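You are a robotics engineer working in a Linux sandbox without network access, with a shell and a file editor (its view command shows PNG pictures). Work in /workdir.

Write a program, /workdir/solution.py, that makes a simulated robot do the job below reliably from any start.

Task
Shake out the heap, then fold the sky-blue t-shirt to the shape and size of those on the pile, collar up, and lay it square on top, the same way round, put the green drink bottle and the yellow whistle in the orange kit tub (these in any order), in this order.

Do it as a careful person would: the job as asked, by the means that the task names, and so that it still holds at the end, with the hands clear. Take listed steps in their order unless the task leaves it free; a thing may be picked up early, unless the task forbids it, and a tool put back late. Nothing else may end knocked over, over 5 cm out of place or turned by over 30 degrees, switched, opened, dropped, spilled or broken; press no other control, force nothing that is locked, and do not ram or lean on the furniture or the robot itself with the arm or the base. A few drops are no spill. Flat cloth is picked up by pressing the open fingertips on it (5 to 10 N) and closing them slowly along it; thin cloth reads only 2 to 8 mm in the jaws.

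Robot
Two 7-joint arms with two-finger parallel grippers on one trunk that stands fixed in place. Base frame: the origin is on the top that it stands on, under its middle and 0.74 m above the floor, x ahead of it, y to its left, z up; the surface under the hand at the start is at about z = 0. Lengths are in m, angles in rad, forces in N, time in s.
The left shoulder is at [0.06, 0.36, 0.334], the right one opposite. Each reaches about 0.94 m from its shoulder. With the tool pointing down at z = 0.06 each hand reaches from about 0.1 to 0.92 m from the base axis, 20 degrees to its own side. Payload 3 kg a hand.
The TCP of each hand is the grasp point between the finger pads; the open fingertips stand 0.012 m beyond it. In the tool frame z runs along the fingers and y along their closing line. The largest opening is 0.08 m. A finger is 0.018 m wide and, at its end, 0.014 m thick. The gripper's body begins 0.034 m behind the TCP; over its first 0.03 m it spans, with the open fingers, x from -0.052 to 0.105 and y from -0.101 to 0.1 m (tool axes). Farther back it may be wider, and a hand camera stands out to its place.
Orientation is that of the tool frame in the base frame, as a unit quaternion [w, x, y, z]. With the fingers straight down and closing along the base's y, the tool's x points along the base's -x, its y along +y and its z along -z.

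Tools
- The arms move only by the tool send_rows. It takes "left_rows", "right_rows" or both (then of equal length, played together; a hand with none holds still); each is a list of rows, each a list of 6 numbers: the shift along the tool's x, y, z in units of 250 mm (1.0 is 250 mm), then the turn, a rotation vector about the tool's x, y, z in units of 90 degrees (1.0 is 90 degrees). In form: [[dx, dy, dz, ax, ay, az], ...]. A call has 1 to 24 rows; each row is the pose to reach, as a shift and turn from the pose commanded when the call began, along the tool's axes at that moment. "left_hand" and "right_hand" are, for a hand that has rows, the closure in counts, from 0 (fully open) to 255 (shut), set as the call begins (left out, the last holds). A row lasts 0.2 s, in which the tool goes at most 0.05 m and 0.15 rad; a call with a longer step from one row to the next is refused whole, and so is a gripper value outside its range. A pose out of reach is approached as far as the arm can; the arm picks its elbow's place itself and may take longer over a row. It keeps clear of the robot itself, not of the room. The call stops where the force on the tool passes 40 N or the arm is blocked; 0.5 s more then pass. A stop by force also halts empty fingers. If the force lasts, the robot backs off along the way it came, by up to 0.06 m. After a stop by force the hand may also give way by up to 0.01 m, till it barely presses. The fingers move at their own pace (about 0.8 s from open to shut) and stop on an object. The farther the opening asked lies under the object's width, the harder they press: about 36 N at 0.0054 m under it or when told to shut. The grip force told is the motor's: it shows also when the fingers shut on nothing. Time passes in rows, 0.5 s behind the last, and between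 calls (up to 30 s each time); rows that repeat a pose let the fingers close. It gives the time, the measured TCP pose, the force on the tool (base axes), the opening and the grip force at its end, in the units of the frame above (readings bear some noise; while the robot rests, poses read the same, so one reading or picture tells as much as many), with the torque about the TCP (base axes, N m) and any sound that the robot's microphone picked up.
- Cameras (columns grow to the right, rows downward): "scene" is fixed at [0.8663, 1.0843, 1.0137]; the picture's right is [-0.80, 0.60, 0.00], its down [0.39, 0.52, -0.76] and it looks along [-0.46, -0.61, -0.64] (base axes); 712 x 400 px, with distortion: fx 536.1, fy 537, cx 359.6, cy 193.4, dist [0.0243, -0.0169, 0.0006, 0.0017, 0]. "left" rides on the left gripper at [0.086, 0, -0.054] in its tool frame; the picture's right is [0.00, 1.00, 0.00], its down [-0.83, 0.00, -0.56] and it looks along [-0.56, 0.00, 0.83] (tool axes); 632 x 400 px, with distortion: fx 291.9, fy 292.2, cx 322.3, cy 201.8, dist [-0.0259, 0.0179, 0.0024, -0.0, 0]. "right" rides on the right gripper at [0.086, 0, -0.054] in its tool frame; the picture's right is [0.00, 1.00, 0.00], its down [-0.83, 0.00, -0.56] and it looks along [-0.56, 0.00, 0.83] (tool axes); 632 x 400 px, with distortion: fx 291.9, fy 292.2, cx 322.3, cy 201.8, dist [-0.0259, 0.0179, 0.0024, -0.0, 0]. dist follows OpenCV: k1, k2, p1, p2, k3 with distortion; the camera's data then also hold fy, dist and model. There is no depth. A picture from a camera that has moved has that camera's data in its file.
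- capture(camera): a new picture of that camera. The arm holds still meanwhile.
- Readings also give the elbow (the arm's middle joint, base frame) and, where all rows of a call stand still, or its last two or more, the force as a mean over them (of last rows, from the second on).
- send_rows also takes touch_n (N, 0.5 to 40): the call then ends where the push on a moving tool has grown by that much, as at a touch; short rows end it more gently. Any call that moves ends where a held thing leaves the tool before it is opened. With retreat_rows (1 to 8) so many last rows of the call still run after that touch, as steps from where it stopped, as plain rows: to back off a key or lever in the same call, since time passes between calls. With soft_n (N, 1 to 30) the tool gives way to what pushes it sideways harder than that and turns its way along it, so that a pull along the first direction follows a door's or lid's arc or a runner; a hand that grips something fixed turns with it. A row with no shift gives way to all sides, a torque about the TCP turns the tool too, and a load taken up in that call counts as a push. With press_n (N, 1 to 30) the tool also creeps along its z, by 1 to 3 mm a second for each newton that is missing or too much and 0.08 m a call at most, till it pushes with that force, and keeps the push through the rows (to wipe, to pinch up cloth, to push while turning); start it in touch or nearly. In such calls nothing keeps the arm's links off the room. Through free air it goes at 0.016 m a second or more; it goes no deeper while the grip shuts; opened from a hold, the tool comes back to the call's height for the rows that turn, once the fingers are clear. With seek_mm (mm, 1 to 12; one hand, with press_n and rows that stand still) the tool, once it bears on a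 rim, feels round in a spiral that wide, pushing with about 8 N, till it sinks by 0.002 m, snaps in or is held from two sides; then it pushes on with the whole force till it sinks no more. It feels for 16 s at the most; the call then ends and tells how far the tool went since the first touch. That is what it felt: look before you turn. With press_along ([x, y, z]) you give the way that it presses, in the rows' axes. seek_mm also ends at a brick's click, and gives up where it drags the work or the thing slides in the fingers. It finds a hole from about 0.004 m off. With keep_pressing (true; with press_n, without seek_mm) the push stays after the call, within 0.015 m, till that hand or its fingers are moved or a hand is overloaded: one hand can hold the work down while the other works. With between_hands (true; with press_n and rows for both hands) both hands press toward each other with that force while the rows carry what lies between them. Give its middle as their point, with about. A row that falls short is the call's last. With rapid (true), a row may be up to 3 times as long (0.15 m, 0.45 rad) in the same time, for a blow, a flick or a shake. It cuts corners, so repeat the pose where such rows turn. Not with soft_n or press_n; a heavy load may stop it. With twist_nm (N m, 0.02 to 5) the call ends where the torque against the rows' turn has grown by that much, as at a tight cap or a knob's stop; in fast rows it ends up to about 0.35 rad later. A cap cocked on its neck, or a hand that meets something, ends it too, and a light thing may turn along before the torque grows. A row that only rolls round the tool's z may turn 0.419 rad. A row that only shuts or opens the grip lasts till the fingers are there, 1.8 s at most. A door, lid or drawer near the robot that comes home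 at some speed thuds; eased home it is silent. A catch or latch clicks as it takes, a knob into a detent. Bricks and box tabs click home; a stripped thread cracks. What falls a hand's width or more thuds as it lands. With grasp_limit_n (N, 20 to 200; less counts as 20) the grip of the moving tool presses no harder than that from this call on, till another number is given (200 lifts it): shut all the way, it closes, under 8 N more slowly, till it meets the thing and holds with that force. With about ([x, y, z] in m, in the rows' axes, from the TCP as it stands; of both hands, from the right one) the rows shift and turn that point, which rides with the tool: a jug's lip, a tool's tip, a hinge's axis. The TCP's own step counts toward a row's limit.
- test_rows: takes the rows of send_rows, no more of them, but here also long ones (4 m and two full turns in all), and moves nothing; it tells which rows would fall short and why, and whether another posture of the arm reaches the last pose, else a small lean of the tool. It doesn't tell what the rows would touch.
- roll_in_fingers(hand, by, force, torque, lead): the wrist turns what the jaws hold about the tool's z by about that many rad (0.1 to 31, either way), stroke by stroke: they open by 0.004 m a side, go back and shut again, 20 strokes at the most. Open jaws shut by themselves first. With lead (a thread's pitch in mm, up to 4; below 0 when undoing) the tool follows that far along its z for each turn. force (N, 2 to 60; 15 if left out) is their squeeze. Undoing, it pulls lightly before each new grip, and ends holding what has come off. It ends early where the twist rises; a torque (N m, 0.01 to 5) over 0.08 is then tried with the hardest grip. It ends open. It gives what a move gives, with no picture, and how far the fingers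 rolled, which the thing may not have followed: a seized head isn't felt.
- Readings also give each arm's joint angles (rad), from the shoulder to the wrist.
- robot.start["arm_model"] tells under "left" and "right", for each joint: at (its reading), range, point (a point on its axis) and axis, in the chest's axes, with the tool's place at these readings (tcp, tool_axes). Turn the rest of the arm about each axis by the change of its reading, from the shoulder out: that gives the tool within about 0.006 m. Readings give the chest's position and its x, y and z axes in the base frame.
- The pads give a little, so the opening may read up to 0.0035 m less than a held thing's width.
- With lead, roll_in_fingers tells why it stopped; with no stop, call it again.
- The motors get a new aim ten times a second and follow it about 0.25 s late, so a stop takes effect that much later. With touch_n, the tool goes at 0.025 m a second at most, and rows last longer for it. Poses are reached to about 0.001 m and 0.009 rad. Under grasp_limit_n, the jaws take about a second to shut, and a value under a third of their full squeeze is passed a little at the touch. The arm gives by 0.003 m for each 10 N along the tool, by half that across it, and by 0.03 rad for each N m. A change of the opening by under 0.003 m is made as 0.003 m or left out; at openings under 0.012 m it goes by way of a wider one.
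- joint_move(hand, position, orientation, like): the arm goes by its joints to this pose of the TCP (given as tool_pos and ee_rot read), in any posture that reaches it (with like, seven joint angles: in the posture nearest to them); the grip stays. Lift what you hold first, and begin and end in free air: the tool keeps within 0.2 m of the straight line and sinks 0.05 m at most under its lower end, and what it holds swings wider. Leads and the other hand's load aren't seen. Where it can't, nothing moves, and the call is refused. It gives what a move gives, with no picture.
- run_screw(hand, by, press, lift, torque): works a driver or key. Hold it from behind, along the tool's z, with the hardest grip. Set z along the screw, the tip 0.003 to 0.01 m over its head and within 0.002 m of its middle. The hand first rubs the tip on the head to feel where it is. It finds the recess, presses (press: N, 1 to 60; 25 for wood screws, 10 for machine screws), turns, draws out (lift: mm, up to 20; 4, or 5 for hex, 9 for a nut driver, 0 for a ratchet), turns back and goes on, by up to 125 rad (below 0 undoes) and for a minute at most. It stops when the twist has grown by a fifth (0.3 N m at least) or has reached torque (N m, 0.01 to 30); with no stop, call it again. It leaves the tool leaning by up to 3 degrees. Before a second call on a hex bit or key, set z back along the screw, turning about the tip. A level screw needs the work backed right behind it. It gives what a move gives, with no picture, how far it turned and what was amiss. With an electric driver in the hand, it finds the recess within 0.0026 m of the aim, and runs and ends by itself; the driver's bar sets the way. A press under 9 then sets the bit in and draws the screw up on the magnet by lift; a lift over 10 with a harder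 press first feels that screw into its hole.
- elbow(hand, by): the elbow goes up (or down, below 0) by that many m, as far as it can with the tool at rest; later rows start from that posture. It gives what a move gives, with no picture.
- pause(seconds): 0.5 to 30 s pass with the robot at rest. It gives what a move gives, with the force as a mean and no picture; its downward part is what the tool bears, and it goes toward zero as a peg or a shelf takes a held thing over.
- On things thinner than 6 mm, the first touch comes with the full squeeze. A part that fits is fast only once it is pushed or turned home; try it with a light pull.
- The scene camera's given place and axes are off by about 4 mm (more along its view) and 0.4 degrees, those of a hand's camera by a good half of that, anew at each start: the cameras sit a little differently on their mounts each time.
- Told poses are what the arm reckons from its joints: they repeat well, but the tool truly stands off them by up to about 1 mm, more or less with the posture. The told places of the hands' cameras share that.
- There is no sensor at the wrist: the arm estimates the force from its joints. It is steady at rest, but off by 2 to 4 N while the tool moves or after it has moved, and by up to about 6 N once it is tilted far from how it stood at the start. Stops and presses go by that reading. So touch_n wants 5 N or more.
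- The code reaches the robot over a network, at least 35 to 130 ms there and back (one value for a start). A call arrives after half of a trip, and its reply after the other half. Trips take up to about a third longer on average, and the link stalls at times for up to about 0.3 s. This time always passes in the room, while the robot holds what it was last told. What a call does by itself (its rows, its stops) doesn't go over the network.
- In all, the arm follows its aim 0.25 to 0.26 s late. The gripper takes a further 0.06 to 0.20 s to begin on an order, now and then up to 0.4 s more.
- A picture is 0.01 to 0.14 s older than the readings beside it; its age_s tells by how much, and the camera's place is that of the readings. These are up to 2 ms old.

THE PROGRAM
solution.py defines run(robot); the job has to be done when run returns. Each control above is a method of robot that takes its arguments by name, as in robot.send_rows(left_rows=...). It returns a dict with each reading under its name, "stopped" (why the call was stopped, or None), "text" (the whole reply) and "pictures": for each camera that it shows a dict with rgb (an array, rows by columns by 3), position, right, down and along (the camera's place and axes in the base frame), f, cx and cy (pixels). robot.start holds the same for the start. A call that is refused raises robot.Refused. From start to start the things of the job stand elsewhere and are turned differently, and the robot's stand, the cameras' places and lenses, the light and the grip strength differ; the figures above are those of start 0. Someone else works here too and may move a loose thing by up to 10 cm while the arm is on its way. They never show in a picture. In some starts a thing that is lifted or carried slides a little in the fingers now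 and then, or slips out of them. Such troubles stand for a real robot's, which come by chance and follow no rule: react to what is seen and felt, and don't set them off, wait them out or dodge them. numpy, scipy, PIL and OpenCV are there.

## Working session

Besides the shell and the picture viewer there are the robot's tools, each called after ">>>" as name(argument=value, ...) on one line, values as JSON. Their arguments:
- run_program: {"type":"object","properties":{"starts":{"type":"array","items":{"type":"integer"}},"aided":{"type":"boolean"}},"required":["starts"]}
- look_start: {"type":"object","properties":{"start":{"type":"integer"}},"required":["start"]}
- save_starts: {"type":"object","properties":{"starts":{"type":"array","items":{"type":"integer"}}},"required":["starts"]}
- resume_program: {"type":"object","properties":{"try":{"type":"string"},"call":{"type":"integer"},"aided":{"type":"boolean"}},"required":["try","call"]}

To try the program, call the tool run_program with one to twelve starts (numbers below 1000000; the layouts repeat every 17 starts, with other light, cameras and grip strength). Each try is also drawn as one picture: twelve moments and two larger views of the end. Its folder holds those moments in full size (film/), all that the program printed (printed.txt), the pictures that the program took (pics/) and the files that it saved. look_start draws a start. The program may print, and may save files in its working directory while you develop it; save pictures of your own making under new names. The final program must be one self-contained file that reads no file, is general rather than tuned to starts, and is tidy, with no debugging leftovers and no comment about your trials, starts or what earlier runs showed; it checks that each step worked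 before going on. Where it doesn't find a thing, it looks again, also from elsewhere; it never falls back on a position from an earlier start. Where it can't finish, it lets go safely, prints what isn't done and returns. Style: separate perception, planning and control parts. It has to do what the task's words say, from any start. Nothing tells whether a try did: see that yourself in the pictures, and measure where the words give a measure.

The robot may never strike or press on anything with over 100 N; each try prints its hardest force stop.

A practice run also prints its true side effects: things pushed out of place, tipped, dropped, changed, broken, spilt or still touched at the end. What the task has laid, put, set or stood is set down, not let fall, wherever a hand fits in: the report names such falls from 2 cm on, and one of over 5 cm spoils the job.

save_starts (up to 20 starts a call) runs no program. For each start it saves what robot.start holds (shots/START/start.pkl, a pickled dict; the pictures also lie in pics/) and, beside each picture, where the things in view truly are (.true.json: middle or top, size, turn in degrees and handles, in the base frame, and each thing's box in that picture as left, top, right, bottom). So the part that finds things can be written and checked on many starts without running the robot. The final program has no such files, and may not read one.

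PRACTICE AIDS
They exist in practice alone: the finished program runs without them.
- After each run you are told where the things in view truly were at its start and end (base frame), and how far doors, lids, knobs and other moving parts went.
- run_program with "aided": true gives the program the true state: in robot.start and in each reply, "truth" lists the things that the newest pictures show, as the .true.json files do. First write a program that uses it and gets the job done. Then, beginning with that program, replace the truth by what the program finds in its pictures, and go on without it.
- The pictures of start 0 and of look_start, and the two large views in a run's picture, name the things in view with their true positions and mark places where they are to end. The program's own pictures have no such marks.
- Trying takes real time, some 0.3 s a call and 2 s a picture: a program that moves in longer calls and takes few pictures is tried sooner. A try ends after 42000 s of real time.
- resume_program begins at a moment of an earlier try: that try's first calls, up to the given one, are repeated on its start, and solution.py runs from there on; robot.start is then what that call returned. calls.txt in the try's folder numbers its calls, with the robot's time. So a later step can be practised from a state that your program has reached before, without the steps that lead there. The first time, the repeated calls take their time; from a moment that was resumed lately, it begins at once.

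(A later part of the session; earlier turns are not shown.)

```bash
cd /workdir/dev; cat src/2_map.py src/5_control.py
```

```text
# --- The table and what stands on it ---

class TableMap:
    """What covers each cell of the table, and how far each cell is from obstacles."""

    CELL = 0.005
    MIDDLE, HALF = np.array([0.35, 0.0]), np.array([0.6, 1.0])
    KINDS = ("unseen", "other", "table", "shirt", "wood", "white", "orange", "yellow", "green")

    def __init__(self, views):
        tops = [TopView(v, self.MIDDLE, self.HALF, 0.0, self.CELL, v.cast) for v in views]
        self.xy = tops[0].xy
        self.kind = np.zeros(self.xy.shape[:2], int)
        nearest = np.full(self.kind.shape, np.inf)
        for view, top in zip(views, tops):
            slant = np.where(top.seen, np.linalg.norm(self.xy - view.origin[:2], axis=-1), np.inf)
            kind = np.ones_like(self.kind)
            for number, name in enumerate(self.KINDS[2:], 2):
                kind[top.mask(name)] = number
            self.kind = np.where(slant < nearest, kind, self.kind)
            nearest = np.minimum(nearest, slant)

        surface = self.patch(self.of("table"), 0.1)
        if surface is None:
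            raise Trouble("the table top is not in view")
        self.low, self.high = self.xy[surface].min(0), self.xy[surface].max(0)
        self.low[0] = min(self.low[0], 0.0)
        self.middle = np.array([0.43, np.clip((self.low[1] + self.high[1]) / 2, -0.06, 0.06)])
        self.on_table = ((self.xy >= self.low) & (self.xy <= self.high)).all(-1)
        self.robot = np.min([np.linalg.norm(self.xy - s, axis=-1) - 0.1 for s in SHOULDER.values()]
                            + [np.linalg.norm(self.xy, axis=-1) - 0.06], axis=0) < 0

        # Whatever stands beside the table may be tall.
        beside = (self.xy[..., 1] < self.low[1] - 0.05) | (self.xy[..., 1] > self.high[1] + 0.05)
        things = self.on_table & ndimage.binary_opening(~self.of("unseen", "table", "shirt"), iterations=2)
        # The hand's body just clears the pile's rounded edge.
        raised = self.on_table & (ndimage.binary_dilation(ndimage.binary_opening(self.of("orange", "green")))
                                  | ndimage.binary_erosion(self.of("white"), iterations=3))
        self.cloth_room = self._distance(things | self.robot | ~self.on_table)
        self.finger_room = self._distance(things | self.robot | beside)
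        self.hand_room = self._distance(raised | self.robot | beside)

    def _distance(self, blocked):
        return (ndimage.distance_transform_edt(~blocked) - ndimage.distance_transform_edt(blocked)) * self.CELL

    def of(self, *names):
        return np.isin(self.kind, [self.KINDS.index(name) for name in names])

    def patch(self, mask, least_area):
        labels, count = ndimage.label(ndimage.binary_opening(mask))
        sizes = np.bincount(labels.ravel())[1:] * self.CELL ** 2
        return labels == 1 + np.argmax(sizes) if count and sizes.max() >= least_area else None

    def spot(self, material, least_area):
        """Roughly where a thing of that material is, or None."""
        patch = self.patch(self.of(material) & self.on_table & ~self.robot, least_area)
        return None if patch is None else self.xy[patch].mean(0)

    def room(self, field, points):
        cells = np.round((np.asarray(points)[..., :2] - self.xy[0, 0]) / self.CELL).astype(int)
        return field[np.clip(cells[..., 0], 0, field.shape[0] - 1), np.clip(cells[..., 1], 0, field.shape[1] - 1)]

    def hand_clearance(self, points, yaw):
        """How far the body of a hand at table level stays from all that stands higher than it."""
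        heading, closing = toward(yaw), toward(yaw + np.pi / 2)
        return np.min([self.room(self.hand_room, points + a * heading + b * closing) - radius
                       for a, b, radius in HAND_BODY], axis=0)


# =============================================================================
# Control
# =============================================================================

ROW_TIME = 0.2
FAST, STEADY, SLOW, CREEP = 0.48, 0.22, 0.1, 0.01       # m/s
REST_POSTURE = [-0.23, -0.6, 0.0, 2.1, 0.0, 0.7, -0.23]


def attitude(hand, way_point):
    """The tool's axes at a waypoint, leaning in or out only as far as the arm's reach asks."""
    point, (yaw, pitch) = way_point[:3], way_point[3:]
    upright = Rotation.from_euler("ZY", [yaw, -pitch]).as_matrix() @ np.diag([-1.0, 1.0, -1.0])
    axis = np.cross(at(unit(point[:2] - SHOULDER[hand]), 0), [0, 0, 1.0])

    def leaning(lean):
        axes = Rotation.from_rotvec(axis * lean).as_matrix() @ upright
        flange = point - 0.207 * axes[:, 2]
        arm = flange - at(SHOULDER[hand], SHOULDER_Z)
        wrist = norm(arm - 0.088 * unit(arm - axes[:, 2] * (arm @ axes[:, 2])))
        return axes, wrist, norm(flange[:2] - SHOULDER[other(hand)])

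    lean, (axes, wrist, room) = 0.0, leaning(0.0)
    while (wrist > 0.7 or room < SHOULDER_ROOM - 0.02) and lean < 0.9:
        lean += 0.01
        axes, wrist, room = leaning(lean)
    while wrist < 0.224 and lean > -0.6 and point[2] < 0.36:
        lean -= 0.01
        axes, wrist, room = leaning(lean)
    return axes


def fingertip_dip(hand, way_point, gap):
    """How much lower than those of an upright hand the fingertips reach at a waypoint."""
    return np.abs(attitude(hand, way_point)[2]) @ [0.009, gap / 2 + 0.014, TIP] - TIP


def eye_waypoint(hand, camera, yaw=0.0, lean=0.17):
    """The waypoint that puts the hand's camera at a place, looking down and `lean` ahead."""
    axes = Rotation.from_euler("ZY", [yaw, CAMERA_TILT - lean]).as_matrix() @ np.diag([-1.0, 1.0, -1.0])
    point = np.asarray(camera) - axes @ CAMERA_PLACE
    return within_wrist(hand, [waypoint(point, point[2], yaw, lean - CAMERA_TILT)])[0][0]


class Arms:
    """Moves the two hands along waypoints and takes their pictures."""

    def __init__(self, robot):
        self.robot, self.reading = robot, robot.start
        self.casts, self.aim, self.place = {}, {}, {}
        for hand in HANDS:
            self._adopt(hand)

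    def pose(self, hand):
        w, x, y, z = self.reading[hand + "_ee_rot"]
        return np.array(self.reading[hand + "_tool_pos"], float), Rotation.from_quat([x, y, z, w]).as_matrix()

    def gap(self, hand):
        return self.reading[hand + "_finger_gap"]

    def force(self, hand):
        return np.array(self.reading[hand + "_force"], float)

    def _adopt(self, hand):
        """Carry on from where the hand really is."""
        point, axes = self.aim[hand] = self.pose(hand)
        yaw = bearing(axes[:2, 1]) - np.pi / 2
        pitch = np.arctan2(axes[:2, 2] @ toward(yaw), -axes[2, 2])
        self.place[hand] = within_wrist(hand, [waypoint(point, point[2], yaw, pitch)])[0][0]

    def _poses(self, ways, speeds):
        """Row by row, the waypoint and the pose of each hand."""
        rapid = max(speeds) > 0.245
        most_turn = 0.32 if rapid else 0.13
        place, pose, rows = {h: self.place[h] for h in ways}, {h: self.aim[h] for h in ways}, []
        for k, speed in enumerate(speeds):
            steps = {h: ways[h][k] - place[h] for h in ways}
            if k < len(speeds) - 1 and all(not step.any() for step in steps.values()):
                continue
            count = max(int(np.ceil(max(norm(s[:3]) / (speed * ROW_TIME), norm(s[3:]) / most_turn, 1) - 1e-6))
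                        for s in steps.values())
            for i in range(1, count + 1):
                mid = {h: place[h] + steps[h] * i / count for h in ways}
                turns = {h: Rotation.from_matrix(pose[h][1].T @ attitude(h, mid[h])).as_rotvec() for h in ways}
                parts = max(int(np.ceil(max(norm(turn) / (1.1 * most_turn), 1))) for turn in turns.values())
                for t in np.arange(1, parts + 1) / parts:
                    rows.append({h: (mid[h], (pose[h][0] + t * (mid[h][:3] - pose[h][0]),
                                              pose[h][1] @ Rotation.from_rotvec(t * turns[h]).as_matrix()))
                                 for h in ways})
                pose = {h: rows[-1][h][1] for h in ways}
            place = {h: ways[h][k] for h in ways}
        return rows, rapid

    def _row(self, hand, pose):
        point, axes = self.aim[hand]
        turn = Rotation.from_matrix(axes.T @ pose[1]).as_rotvec()
        return [float(v) for v in np.r_[axes.T @ (pose[0] - point) / 0.25, turn / (np.pi / 2)]]

    def move(self, ways, speed=STEADY, gap=None, **options):
        """Follow the ways, one speed for all or one for each leg. True if the hands got there."""
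        ways = {hand: np.array(way, float) for hand, way in ways.items()}
        rows, rapid = self._poses(ways, np.broadcast_to(speed, len(next(iter(ways.values())))))
        if rapid:
            options["rapid"] = True
        for first in range(0, len(rows), 24):
            chunk = rows[first:first + 24]
            for hand in ways:
                options[hand + "_rows"] = [self._row(hand, row[hand][1]) for row in chunk]
                if gap is not None:
                    options[hand + "_hand"] = int(round(255 * (1 - gap / FULL_GAP)))
            self.reading = self.robot.send_rows(**options)
            arrived = not self.reading["stopped"] and all(self._is_at(h, chunk[-1][h][1]) for h in ways)
            for hand in ways:
                self.place[hand], self.aim[hand] = chunk[-1][hand]
                if not arrived or "press_n" in options:
                    self._adopt(hand)
            if not arrived:
                return False
        return True

    def _is_at(self, hand, pose):
        point, axes = self.pose(hand)
        return norm(point - pose[0]) < 0.012 and Rotation.from_matrix(axes.T @ pose[1]).magnitude() < 0.06

    def can_follow(self, hand, way):
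        """Whether the robot says that the hand alone can follow the way from where it is."""
        rows, _ = self._poses({hand: np.array(way)}, [0.7] * len(way))
        chosen = [rows[int(k)] for k in np.linspace(0, len(rows) - 1, min(len(rows), 24))]
        try:
            reply = self.robot.test_rows(**{hand + "_rows": [self._row(hand, row[hand][1]) for row in chosen]})
        except self.robot.Refused:
            return False
        return "fall short" not in reply["text"]

    def shifted(self, hand, offset=(0, 0), rise=0.0):
        return self.place[hand] + np.r_[offset, rise, 0, 0]

    def raised(self, hand, z=SAFE_Z):
        return self.shifted(hand, rise=max(z - self.place[hand][2], 0))

    def route(self, hand, goal, height=SAFE_Z):
        """Up, round the arm's own base, over the goal and down to it."""
        start, over = self.raised(hand, height), np.r_[goal[:2], max(goal[2], height), goal[3:]]
        between = start + np.array([[0.33], [0.67]]) * (over - start)
        radii = [norm(w[:2] - SHOULDER[hand]) for w in (start, over)]
        for w in between:
            outward = w[:2] - SHOULDER[hand]
            w[:2] = SHOULDER[hand] + unit(outward) * max(norm(outward), min(*radii, 0.4))
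        return np.array([start, *between, over, goal])

    def travel(self, goals, gap=None, insist=True):
        """Take empty hands to waypoints, over everything on the table; a hand with none goes to rest."""
        def go(hands):
            return self.move({hand: self.route(hand, goals[hand]) for hand in hands}, FAST, gap)

        resting = {hand: self.rest_waypoint(hand) for hand in HANDS if hand not in goals}
        goals = {**{h: w for h, w in resting.items() if norm(w - self.place[h]) > 0.02}, **goals}
        for hand in HANDS:
            if np.abs(self.reading[hand + "_joint angles"])[[0, 2]].max() > 1.9:
                self._unwind(hand)
        if not goals or go(list(goals)):
            return
        for attempt in range(2):
            if all([go([hand]) for hand in goals]):
                return
            for hand in HANDS:
                self._unwind(hand)
        if insist:
            raise Trouble("the hands cannot get to where they are needed")

    def _unwind(self, hand):
        """Take an empty hand to its rest, with the elbow straight up."""
        rest = self.rest_waypoint(hand)
        if not self.move({hand: [self.raised(hand, 0.25)]}, FAST) and self.place[hand][2] < 0.12:
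            return
        x, y, z, w = Rotation.from_matrix(attitude(hand, rest)).as_quat()
        try:
            self.reading = self.robot.joint_move(hand=hand, position=[float(v) for v in rest[:3]],
                                                 orientation=[float(v) for v in (w, x, y, z)], like=REST_POSTURE)
        except self.robot.Refused:
            self.move({hand: self.route(hand, rest)}, FAST)
        self._adopt(hand)

    def rest_waypoint(self, hand):
        return waypoint((0.36, 0.43 * SIDE[hand]), 0.5, 0.0)

    def picture(self, hand):
        view = View(self.robot.capture(camera=hand)["pictures"][hand], self.casts.get(hand))
        self.casts[hand] = view.cast
        return view

    def look(self, point, height):
        """A picture of a place from above, or from as near to that as an arm gets."""
        hand = "left" if point[1] > 0 else "right"
        outward = point[:2] - SHOULDER[hand]
        if outward[0] < 0.15 and SIDE[hand] * outward[1] > 0.15:
            yaw, ahead = bearing(outward), 0.0
        else:
            yaw, ahead = 0.0, max(0.27 - point[0], -0.03)
        eye = eye_waypoint(hand, at(point[:2] + ahead * toward(yaw), height), yaw, 0.13 - np.arctan(ahead / height))
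        self.travel({hand: eye}, FULL_GAP, insist=False)
        return self.picture(hand)

    def squeeze(self, hands, gap, shifts=None, rows=5, **options):
        """Set the opening while the hands creep by their shifts."""
        shifts = shifts or {}
        creep = np.minimum(np.arange(1, rows + 1) / 2, 1)
        ways = {hand: [self.shifted(hand, t * shifts.get(hand, np.zeros(2)) + 1e-4 * (k % 2))
                       for k, t in enumerate(creep)] for hand in hands}
        return self.move(ways, STEADY, gap, **options)

    def hover(self, starts, gap):
        self.travel({hand: np.r_[w[:2], max(w[2] + 0.09, 0.13), w[3:]] for hand, w in starts.items()}, gap)

    def pinch(self, grips, gap, inward=None, layers=1, support=0.0):
        """Press the open fingertips on cloth and close them, ending at the waypoints `grips`.

        With `inward`, the inner finger stands still while the outer one sweeps the edge up to it.
        """
        shifts = {hand: inward[hand] * gap / 2 if inward else np.zeros(2) for hand in grips}
        starts = {hand: np.r_[w[:2] - shifts[hand], support + PINCH_Z, w[3:]] for hand, w in grips.items()}
        floors = {hand: w[2] + fingertip_dip(hand, w, gap) for hand, w in starts.items()}
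        self.hover(starts, gap)
        down = {hand: [np.r_[w[:2], floors[hand] + (layers - 1) * LAYER + rise, w[3:]] for rise in (0.05, 0.02, 0.006, 0)]
                for hand, w in starts.items()}
        self.move(down, [STEADY, 0.15, 0.05, CREEP])
        for _ in range(3):
            # The arm gives like a spring: aiming this far under where it stands makes about 6 N.
            rises = {hand: max(self.pose(hand)[0][2] - PINCH_GIVE, floors[hand]) - self.place[hand][2] for hand in grips}
            if max(np.abs(list(rises.values()))) < 0.001:
                break
            self.move({hand: [self.shifted(hand, rise=rise)] for hand, rise in rises.items()}, 0.012)
        if not self.squeeze(grips, 0.0, shifts) or any(self.gap(hand) > 0.02 for hand in grips):
            self.squeeze(grips, 0.0, rows=3)
        return self.holds(grips)

    def holds(self, hands):
        return all(0.0012 < self.gap(hand) < 0.025 for hand in hands)

    def comb_off(self, hands, direction, length=None):
        """Open a little and stroke on low, so that the pinched edge is laid out, then lift."""
        length = COMB_LENGTH if length is None else length
        ways = {hand: [self.shifted(hand, direction * run, rise) for run, rise in
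                       ((0.001, 0), (0.005, 0), (length, 0), (length + 0.008, 0.02))] for hand in hands}
        self.move(ways, [STEADY, STEADY, SLOW, STEADY], COMB_GAP)

    def let_go(self, hands):
        self.squeeze(hands, 0.04, rows=3)
        self.move({hand: [self.shifted(hand, rise=0.05)] for hand in hands})

    def set_down(self, hands):
        """Bring whatever the hands still hold down to the table and let go of it."""
        for hand in hands:
            if 0.0012 < self.gap(hand) < 0.062 and self.place[hand][2] > 0.1:
                self.move({hand: [self.shifted(hand, rise=0.1 - self.place[hand][2])]})
        self.let_go(hands)

    def feel_down(self, hand, z, speed=0.025):
        """Lower the hand slowly until it touches something, but not below z."""
        drop = self.place[hand][2] - z
        self.move({hand: [self.shifted(hand, rise=-drop)]}, speed, touch_n=6)
        return bool(self.reading["stopped"])
```

```bash
cd /workdir/dev; cat src/6_job.py; cat t_plan.py
```

```text
# =============================================================================
# The job
# =============================================================================

Kit = namedtuple("Kit", "name materials least_area find widths opening")
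BOTTLE = Kit("bottle", ("green", "white"), 2e-4, find_bottle, (0.03, 0.062), FULL_GAP)
WHISTLE = Kit("whistle", ("yellow",), 1.5e-4, find_whistle, (0.008, 0.052), 0.055)


class Eyes:
    """Looks for the things, from other places too if need be."""

    ASIDE = ((0, 0), (-0.04, 0.05), (0.04, -0.05))

    def __init__(self, arms):
        self.arms, self.table = arms, None

    def survey(self, shift=(0, 0)):
        cameras = {"left": (0.33, 0.36, 0.62), "right": (0.33, -0.30, 0.62)}
        self.arms.travel({hand: eye_waypoint(hand, np.add(cameras[hand], at(shift, 0))) for hand in HANDS}, FULL_GAP)
        self.table = TableMap([self.arms.picture(hand) for hand in HANDS])

    def _search(self, name, material, least_area, inspect, near=None):
        """Find a thing on the map, then inspect it from close by."""
        for attempt, shift in enumerate(self.ASIDE * 2):
            if attempt:
                self.survey(shift)
            spot = self.table.spot(material, least_area) if near is None or attempt else near
            found = None if spot is None else inspect(spot + shift)
            if found is not None:
                return found
        raise Trouble(f"the {name} cannot be found")

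    def pile(self):
        return self._search("pile", "white", 0.008, lambda spot: find_pile(self.arms.look(spot, 0.45), spot))

    def tub(self):
        return self._search("tub", "orange", 0.004, lambda spot: find_tub(self.arms.look(spot, 0.45), spot))

    def item(self, kit, near=None):
        return self._search(kit.name, kit.materials[0], kit.least_area,
                            lambda spot: kit.find(self.arms.look(spot, 0.42), spot), near)

    def shirt(self, near=None, height=0.66, z=0.003):
        def inspect(spot):
            shirt = find_shirt(self.arms.look(spot, height), spot, z)
            if shirt is not None and not shirt.whole:
                shirt = find_shirt(self.arms.look(shirt.centre, height + 0.06), shirt.centre, z)
            return shirt if shirt is not None and shirt.whole else None

        return self._search("shirt", "shirt", 0.008, inspect, near)


class ShirtWork:
    """Shakes out, folds and stacks the shirt."""

    def __init__(self, arms, eyes, pile):
        self.arms, self.eyes, self.pile = arms, eyes, pile
        self.table = eyes.table
        self.shakes = 0

    def do(self):
        for _ in range(3):
            try:
                return self.stack(self.fold(*self.spread()))
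            except Spoilt as spoilt:
                print("Spreading the shirt out again:", spoilt)
                self.eyes.survey()
        raise Trouble("the shirt does not come out neatly")

    # --- Spreading ---

    def spread(self):
        """Get the shirt to lie flat, back up, where it can be folded."""
        near = None
        for _ in range(10):
            shirt = self.eyes.shirt(near, 0.66 if self.shakes else 0.45)
            corners, near = find_hem(shirt) if self.shakes else None, None
            if corners is not None:
                front_up = shows_print(shirt, hem_frame(corners))
                frame = None if front_up else fit_flat_shirt(shirt, hem_frame(corners))
                if frame is not None and Sites(self.table, frame.angle, frame.origin[None]).folding()[0] > -0.03:
                    return frame, shirt
                near = self._lay_by_hem(corners, front_up)
            if near is None:
                near = self._shake_out(shirt)
        raise Trouble("the shirt does not come to lie flat")

    def _shake_out(self, shirt):
        """Shake the shirt out by two of its corners; returns where it then lies."""
        pairs = [farthest_corners(shirt)]
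        for corners in neighbouring_corners(shirt) * (self.shakes % 2) + pairs:
            tips = [corner + 0.03 * inward for corner, inward in corners]
            grips, margin = plan_pair_grips(self.table, dict(zip(share(*tips)[0], tips)), (0, 0.5, -0.5, 1, -1))
            if margin > 0:
                break
        else:
            return self._drag(corners)
        site = plan_first_site(self.table)
        stages = plan_lay(grips, site, (min(norm(tips[0] - tips[1]), 0.4), WIDEST_SPAN), 0.28, 1, SLEEVE_HANG)
        if not self._pinch_both(stages[0], HEAP_GAP):
            return shirt.centre
        self._hang_and_lay(*stages[1:])
        self.arms.let_go(HANDS)
        self.shakes += 1
        return site.world([0, 0.16])

    def _drag(self, corners):
        hand, way = plan_heap_drag(self.table, corners)
        held = self.arms.pinch({hand: way[0]}, HEAP_GAP) and self.arms.move({hand: way[1:]})
        self.arms.let_go([hand])
        return way[-4 if held else 0][:2]

    def _lay_by_hem(self, corners, front_up):
        """Lay the shirt back up by its hem; returns where it then lies, or None if out of reach."""
        hem = hem_frame(corners)
        points = {side: corner + pinch_depth() * hem.along - side * CORNER_INSET * hem.across
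                  for side, corner in zip((-1, 1), corners)}
        left = left_side(hem)
        grips, margin = plan_pair_grips(self.table, {"left": points[left], "right": points[-left]})
        if margin < -0.02:
            return None
        site = plan_folding_site(self.table, -left if front_up else left)
        apart = max(norm(points[1] - points[-1]), 2 * (HEM_HALF - CORNER_INSET) - 0.012)
        stages = plan_lay(grips, site, (apart, apart), pinch_depth(), -1, HEM_HANG)
        if not self._pinch_both(stages[0], PINCH_GAP, dict.fromkeys(HANDS, hem.along)):
            return hem.world([0, 0.2])
        self._hang_and_lay(*stages[1:])
        self.arms.comb_off(HANDS, -site.along)
        return site.world([0, 0.2])

    def _pinch_both(self, ways, gap, inward=None, layers=1):
        """Both hands take cloth where their ways begin, or neither does."""
        if self.arms.pinch({hand: way[0] for hand, way in ways.items()}, gap, inward, layers):
            return True
        self.arms.let_go(HANDS)
        return False

    def _hang_and_lay(self, lift, stretch, lay):
        """Lift the held shirt, draw it taut, shake it and lay it; what has slipped is trailed down too."""
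        arms = self.arms
        lifted = arms.move(lift, FAST) and arms.holds(HANDS)
        if lifted and norm(stretch["left"][0] - lift["left"][-1]) > 0.005:
            arms.move(stretch, 0.025, touch_n=6)
            lay = narrowed(lay, norm(arms.place["left"][:2] - arms.place["right"][:2]) - 0.018)
        else:
            lay = narrowed(lay, norm(lift["left"][-1][:2] - lift["right"][-1][:2]))
        if not (lifted and arms.move(lay, [FAST] * 5 + [LAY_SPEED, STEADY])):
            if not arms.move({hand: way[-2:] for hand, way in lay.items()}):
                arms.set_down(HANDS)

    # --- Folding ---

    def fold(self, frame, shirt):
        """Fold both sides in and the collar end over the hem; returns the folded shirt's box."""
        width, length = self.pile.size
        for side in (1, -1):
            crease = width / 2 - SIDE_BEND
            edges = side_points(shirt, frame, side)
            self._turn_over(plan_side_fold(self.table, frame, side, edges, crease), -side * frame.across)
            shirt = self.eyes.shirt(frame.world([0, 0.2]), z=0.005)
            frame = fit_folded_side(shirt, frame, side * (crease + 0.002))
            if frame is None or np.percentile(side * frame.local(shirt.points)[:, 0], 99.8) > crease + 0.025:
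                raise Spoilt("a side is not folded in")
        strip = bounding_box(shirt, frame.angle)
        edges = [edge_point(shirt, strip.frame, 1, 1, side * max(strip.size[0] / 2 - 0.017, 0.076)) for side in (-1, 1)]
        crease = strip.size[1] / 2 - length + CROSS_BEND
        self._turn_over(plan_cross_fold(strip.frame, edges, crease), -strip.frame.along, 2)
        shirt = self.eyes.shirt(strip.frame.world([0, crease - length / 2]), 0.42, 0.008)
        package = bounding_box(shirt, strip.frame.angle)
        if np.abs(package.size - self.pile.size).max() > SIZE_TOLERANCE:
            raise Spoilt("the folded shirt is not of the pile's size")
        return package

    def _turn_over(self, ways, direction, layers=1):
        if not any(self._pinch_both(ways, PINCH_GAP, dict.fromkeys(ways, direction), layers) for _ in range(2)):
            raise Spoilt("an edge does not come into the fingers")
        if not self.arms.move({hand: way[1:] for hand, way in ways.items()}, FOLD_SPEED):
            self.arms.set_down(ways)
            raise Spoilt("an edge has slipped out of the fingers")
        self.arms.comb_off(ways, direction)

    # --- Stacking ---

    def stack(self, package):
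        """Hang the folded shirt by its fold, trail it down on the pile, and square it up there."""
        pile = self.pile.frame
        self._carry(package, 0.0, pile)
        for _ in range(NUDGES + 1):
            package = self._on_pile()
            corners = rectangle(package.size[0] / 2, -package.size[1] / 2, package.size[1] / 2)
            if np.abs(pile.world(corners) - package.frame.world(corners)).max() < 0.01 or _ == NUDGES:
                return package
            self._nudge(package)

    def _on_pile(self):
        return bounding_box(self.eyes.shirt(self.pile.frame.origin, 0.45, PILE_TOP + 0.005), self.pile.frame.angle)

    def _carry(self, package, support, goal):
        hand, way = plan_carry(self.table, package, support, goal)
        if (self.arms.pinch({hand: way[0]}, CARRY_GAP, {hand: -package.frame.along}, 3, support)
                and self.arms.move({hand: way[1:]}, [0.15, STEADY, STEADY, 0.15, CARRY_SPEED, 0.08]) and CARRY_COMB):
            return self.arms.comb_off([hand], goal.along, CARRY_COMB)
        self.arms.set_down([hand])

    def _nudge(self, package):
        """Pull the shirt on the pile by the edge that has the farthest to go outward."""
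        half, pile = package.size / 2, self.pile.frame
        choices = []
        for normal in np.array([[0, 1], [1, 0], [-1, 0], [0, -1]]):
            for place in (-1, 0, 1):
                lever = normal * (half - pinch_depth(CARRY_GAP)) + place * normal[::-1] * (half - 0.03)
                outward = package.frame.world(normal) - package.frame.origin
                step = pile.world(lever) - package.frame.world(lever)
                choices.append((step @ outward + 0.003 * (place == 0) - 0.004 * (normal[1] < 0), lever, normal, outward))
        _, lever, normal, outward = max(choices, key=lambda choice: choice[0])
        hand = choose_hand(pile.world(lever))
        track = np.linspace(package.frame.world(lever), pile.world(lever), 3)
        angles = package.frame.angle + np.linspace(0, wrap(pile.angle - package.frame.angle), 3)
        heights = PILE_TOP + np.array([TIP, 0.028, 0.024])
        self._pull(hand, plan_pull(self.table, hand, package, lever, normal, track, angles, heights),
                   -outward, outward, PILE_TOP)

    def _pull(self, hand, way, inward, onward, support):
        if self.arms.pinch({hand: way[0]}, CARRY_GAP, {hand: inward}, 3, support):
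            if self.arms.move({hand: way[1:]}, CARRY_SPEED):
                return self.arms.comb_off([hand], onward, 0.02)
        self.arms.let_go([hand])


class KitWork:
    """Clears the bottle out of the way, and packs the tub."""

    def __init__(self, arms, eyes):
        self.arms, self.eyes = arms, eyes

    def park_bottle(self):
        """Set the bottle aside, so that neither the hands nor the shirt can knock it over."""
        table = self.eyes.table
        spots = [(table.spot(material, area), distance) for material, area, distance in
                 (("orange", 0.004, 0.16), ("yellow", 1.5e-4, 0.18), ("white", 0.008, 0.4), ("shirt", 0.008, 0.4))]
        keep_off = [(spot, distance) for spot, distance in spots if spot is not None]
        for _ in range(4):
            bottle = self.eyes.item(BOTTLE)
            place = plan_parking(table, bottle.frame.origin, keep_off[0][0], keep_off)
            if norm(bottle.frame.origin - place) < 0.05:
                return self.eyes.survey()
            done = self._transfer(BOTTLE, bottle, any_way_round(place), 0.0)
            self.eyes.survey()
            if done:
                return
        raise Trouble("the bottle cannot be moved out of the way")

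    def pack(self):
        self.eyes.survey()
        self._put_in_tub(BOTTLE, self._put_in_tub(WHISTLE, None))

    def _put_in_tub(self, kit, whistle):
        near = None
        for _ in range(5):
            item, tub = self.eyes.item(kit, near), self.eyes.tub()
            if np.all(np.abs(tub.local(item.frame.origin)) < np.array(TUB_SIZE[::-1]) / 2 - 0.005):
                return item
            done = self._transfer(kit, item, tub_places(tub, item, whistle), TUB_FLOOR)
            if done is None:
                self._transfer(kit, item, any_way_round(self.eyes.table.middle), 0.0)
            near = tub.origin if done else None
            if near is None:
                self.eyes.survey()
        raise Trouble(f"the {kit.name} does not get into the tub")

    def _transfer(self, kit, item, places, floor):
        """Take a thing to one of the places. True if it was held all the way, None if no hand can do it."""
        arms = self.arms
        transfer = self._feasible(plan_transfers(self.eyes.table, item, places))
        if transfer is None:
            return None
        hand, (grasp, release) = transfer
        arms.travel({hand: grasp + [0, 0, 0.09, 0, 0]}, kit.opening)
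        if not shows_at(arms.picture(hand), grasp[:2], item.z, kit.materials):
            return False
        arms.move({hand: [grasp + [0, 0, 0.035, 0, 0]]})
        if arms.feel_down(hand, *((item.z,) if kit is BOTTLE else (TIP - 0.002, 0.012))):
            arms.move({hand: [arms.shifted(hand, rise=0.003)]})
        arms.squeeze([hand], 0.0)
        width, grasp = arms.gap(hand), arms.place[hand]
        release[2] = floor + grasp[2]
        placed = self._holds(hand, kit) and self._carry(hand, release)
        if not placed and self._holds(hand, kit):
            self._carry(hand, grasp)
        arms.squeeze([hand], width + 0.009 if self._holds(hand, kit) else kit.opening, rows=4)
        arms.move({hand: [arms.shifted(hand, rise=0.07)]})
        return placed

    def _holds(self, hand, kit):
        return kit.widths[0] < self.arms.gap(hand) < kit.widths[1]

    def _carry(self, hand, goal):
        """Carry the held thing just over the tub's rim, and feel its way down. True if it got there."""
        arms = self.arms
        over = goal + [0, 0, TUB_RIM, 0, 0]
        if not arms.move({hand: arms.route(hand, over, over[2] + 0.012)}):
            return False
        arms.feel_down(hand, goal[2] - 0.018)
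        return arms.place[hand][2] < goal[2] + 0.024 and arms.gap(hand) > 0.005

    def _feasible(self, transfers):
        """The first of the transfers that the robot says it can make, trying the best few of each hand."""
        self.arms.travel({})
        tried = dict.fromkeys(HANDS, 0)
        up = [0, 0, 0.09, 0, 0]
        for hand, way in transfers:
            tried[hand] += 1
            if tried[hand] <= 8 and self.arms.can_follow(hand, [way[0] + up, way[0], way[0] + up, way[1] + up, way[1]]):
                return hand, way
        return None


def run(robot):
    arms = Arms(robot)
    eyes = Eyes(arms)
    kit = KitWork(arms, eyes)
    left_to_do = ["the shirt is not folded on the pile", "the bottle and the whistle are not both in the tub"]
    try:
        eyes.survey()
        kit.park_bottle()
        ShirtWork(arms, eyes, eyes.pile()).do()
        left_to_do.pop(0)
        kit.pack()
        left_to_do.pop(0)
    except (Trouble, robot.Refused) as trouble:
        print(f"Not done, since {trouble}: " + "; ".join(left_to_do))
        arms.set_down(HANDS)
    arms.travel({}, FULL_GAP, insist=False)
from t_perc import *
def parked_map(k):
    V=views(f'/workdir/runs/005_start{k}')[:2]; M=TableMap(V)
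    g=ndimage.binary_dilation(M.of('green'),iterations=9)&~M.of('orange','wood','yellow')
    class M2(TableMap):
        def of(s,*n):
            s.kind[g]=2; return TableMap.of(s,*n)
    return M2(V)
if __name__=='__main__':
  ims=[]
  for d in sorted(glob.glob('/workdir/runs/005_*'),key=lambda s:int(s.split('start')[1])):
    k=int(d.split('start')[1]); M=parked_map(k)
    im=cv2.applyColorMap((M.kind*28).astype(np.uint8),cv2.COLORMAP_TURBO); im[M.cloth_room<0]//=2; im[M.hand_room<0]=(im[M.hand_room<0]//2+[0,0,120])
    out=''
    for name,F,col in (('near',plan_folding_site(M,-1),(255,255,255)),('far',plan_folding_site(M,1),(0,0,0)),('first',plan_first_site(M),(0,255,255))):
        S=Sites(M,F.angle,F.origin[None]); P=SHIRT_OUTLINE if name!='first' else np.array([[.16,0],[.16,.25],[.24,.28],[-.24,.28],[-.16,.25],[-.16,0]])
        out+=' | %s %s %4.0f m=%s'%(name,F.origin.round(2),np.degrees(F.angle),[round(float(x[0])*1000) for x in ((S.folding(),S.hem_lay()) if name!='first' else (S.sleeve_lay(),))])
        cv2.polylines(im,[np.int32((F.world(P)-M.xy[0,0])/M.CELL)[:,::-1]],True,col,1)
    print(k,out,flush=True); ims.append(im)
  cv2.imwrite('/workdir/viz/a.png',grid(ims,4))
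```

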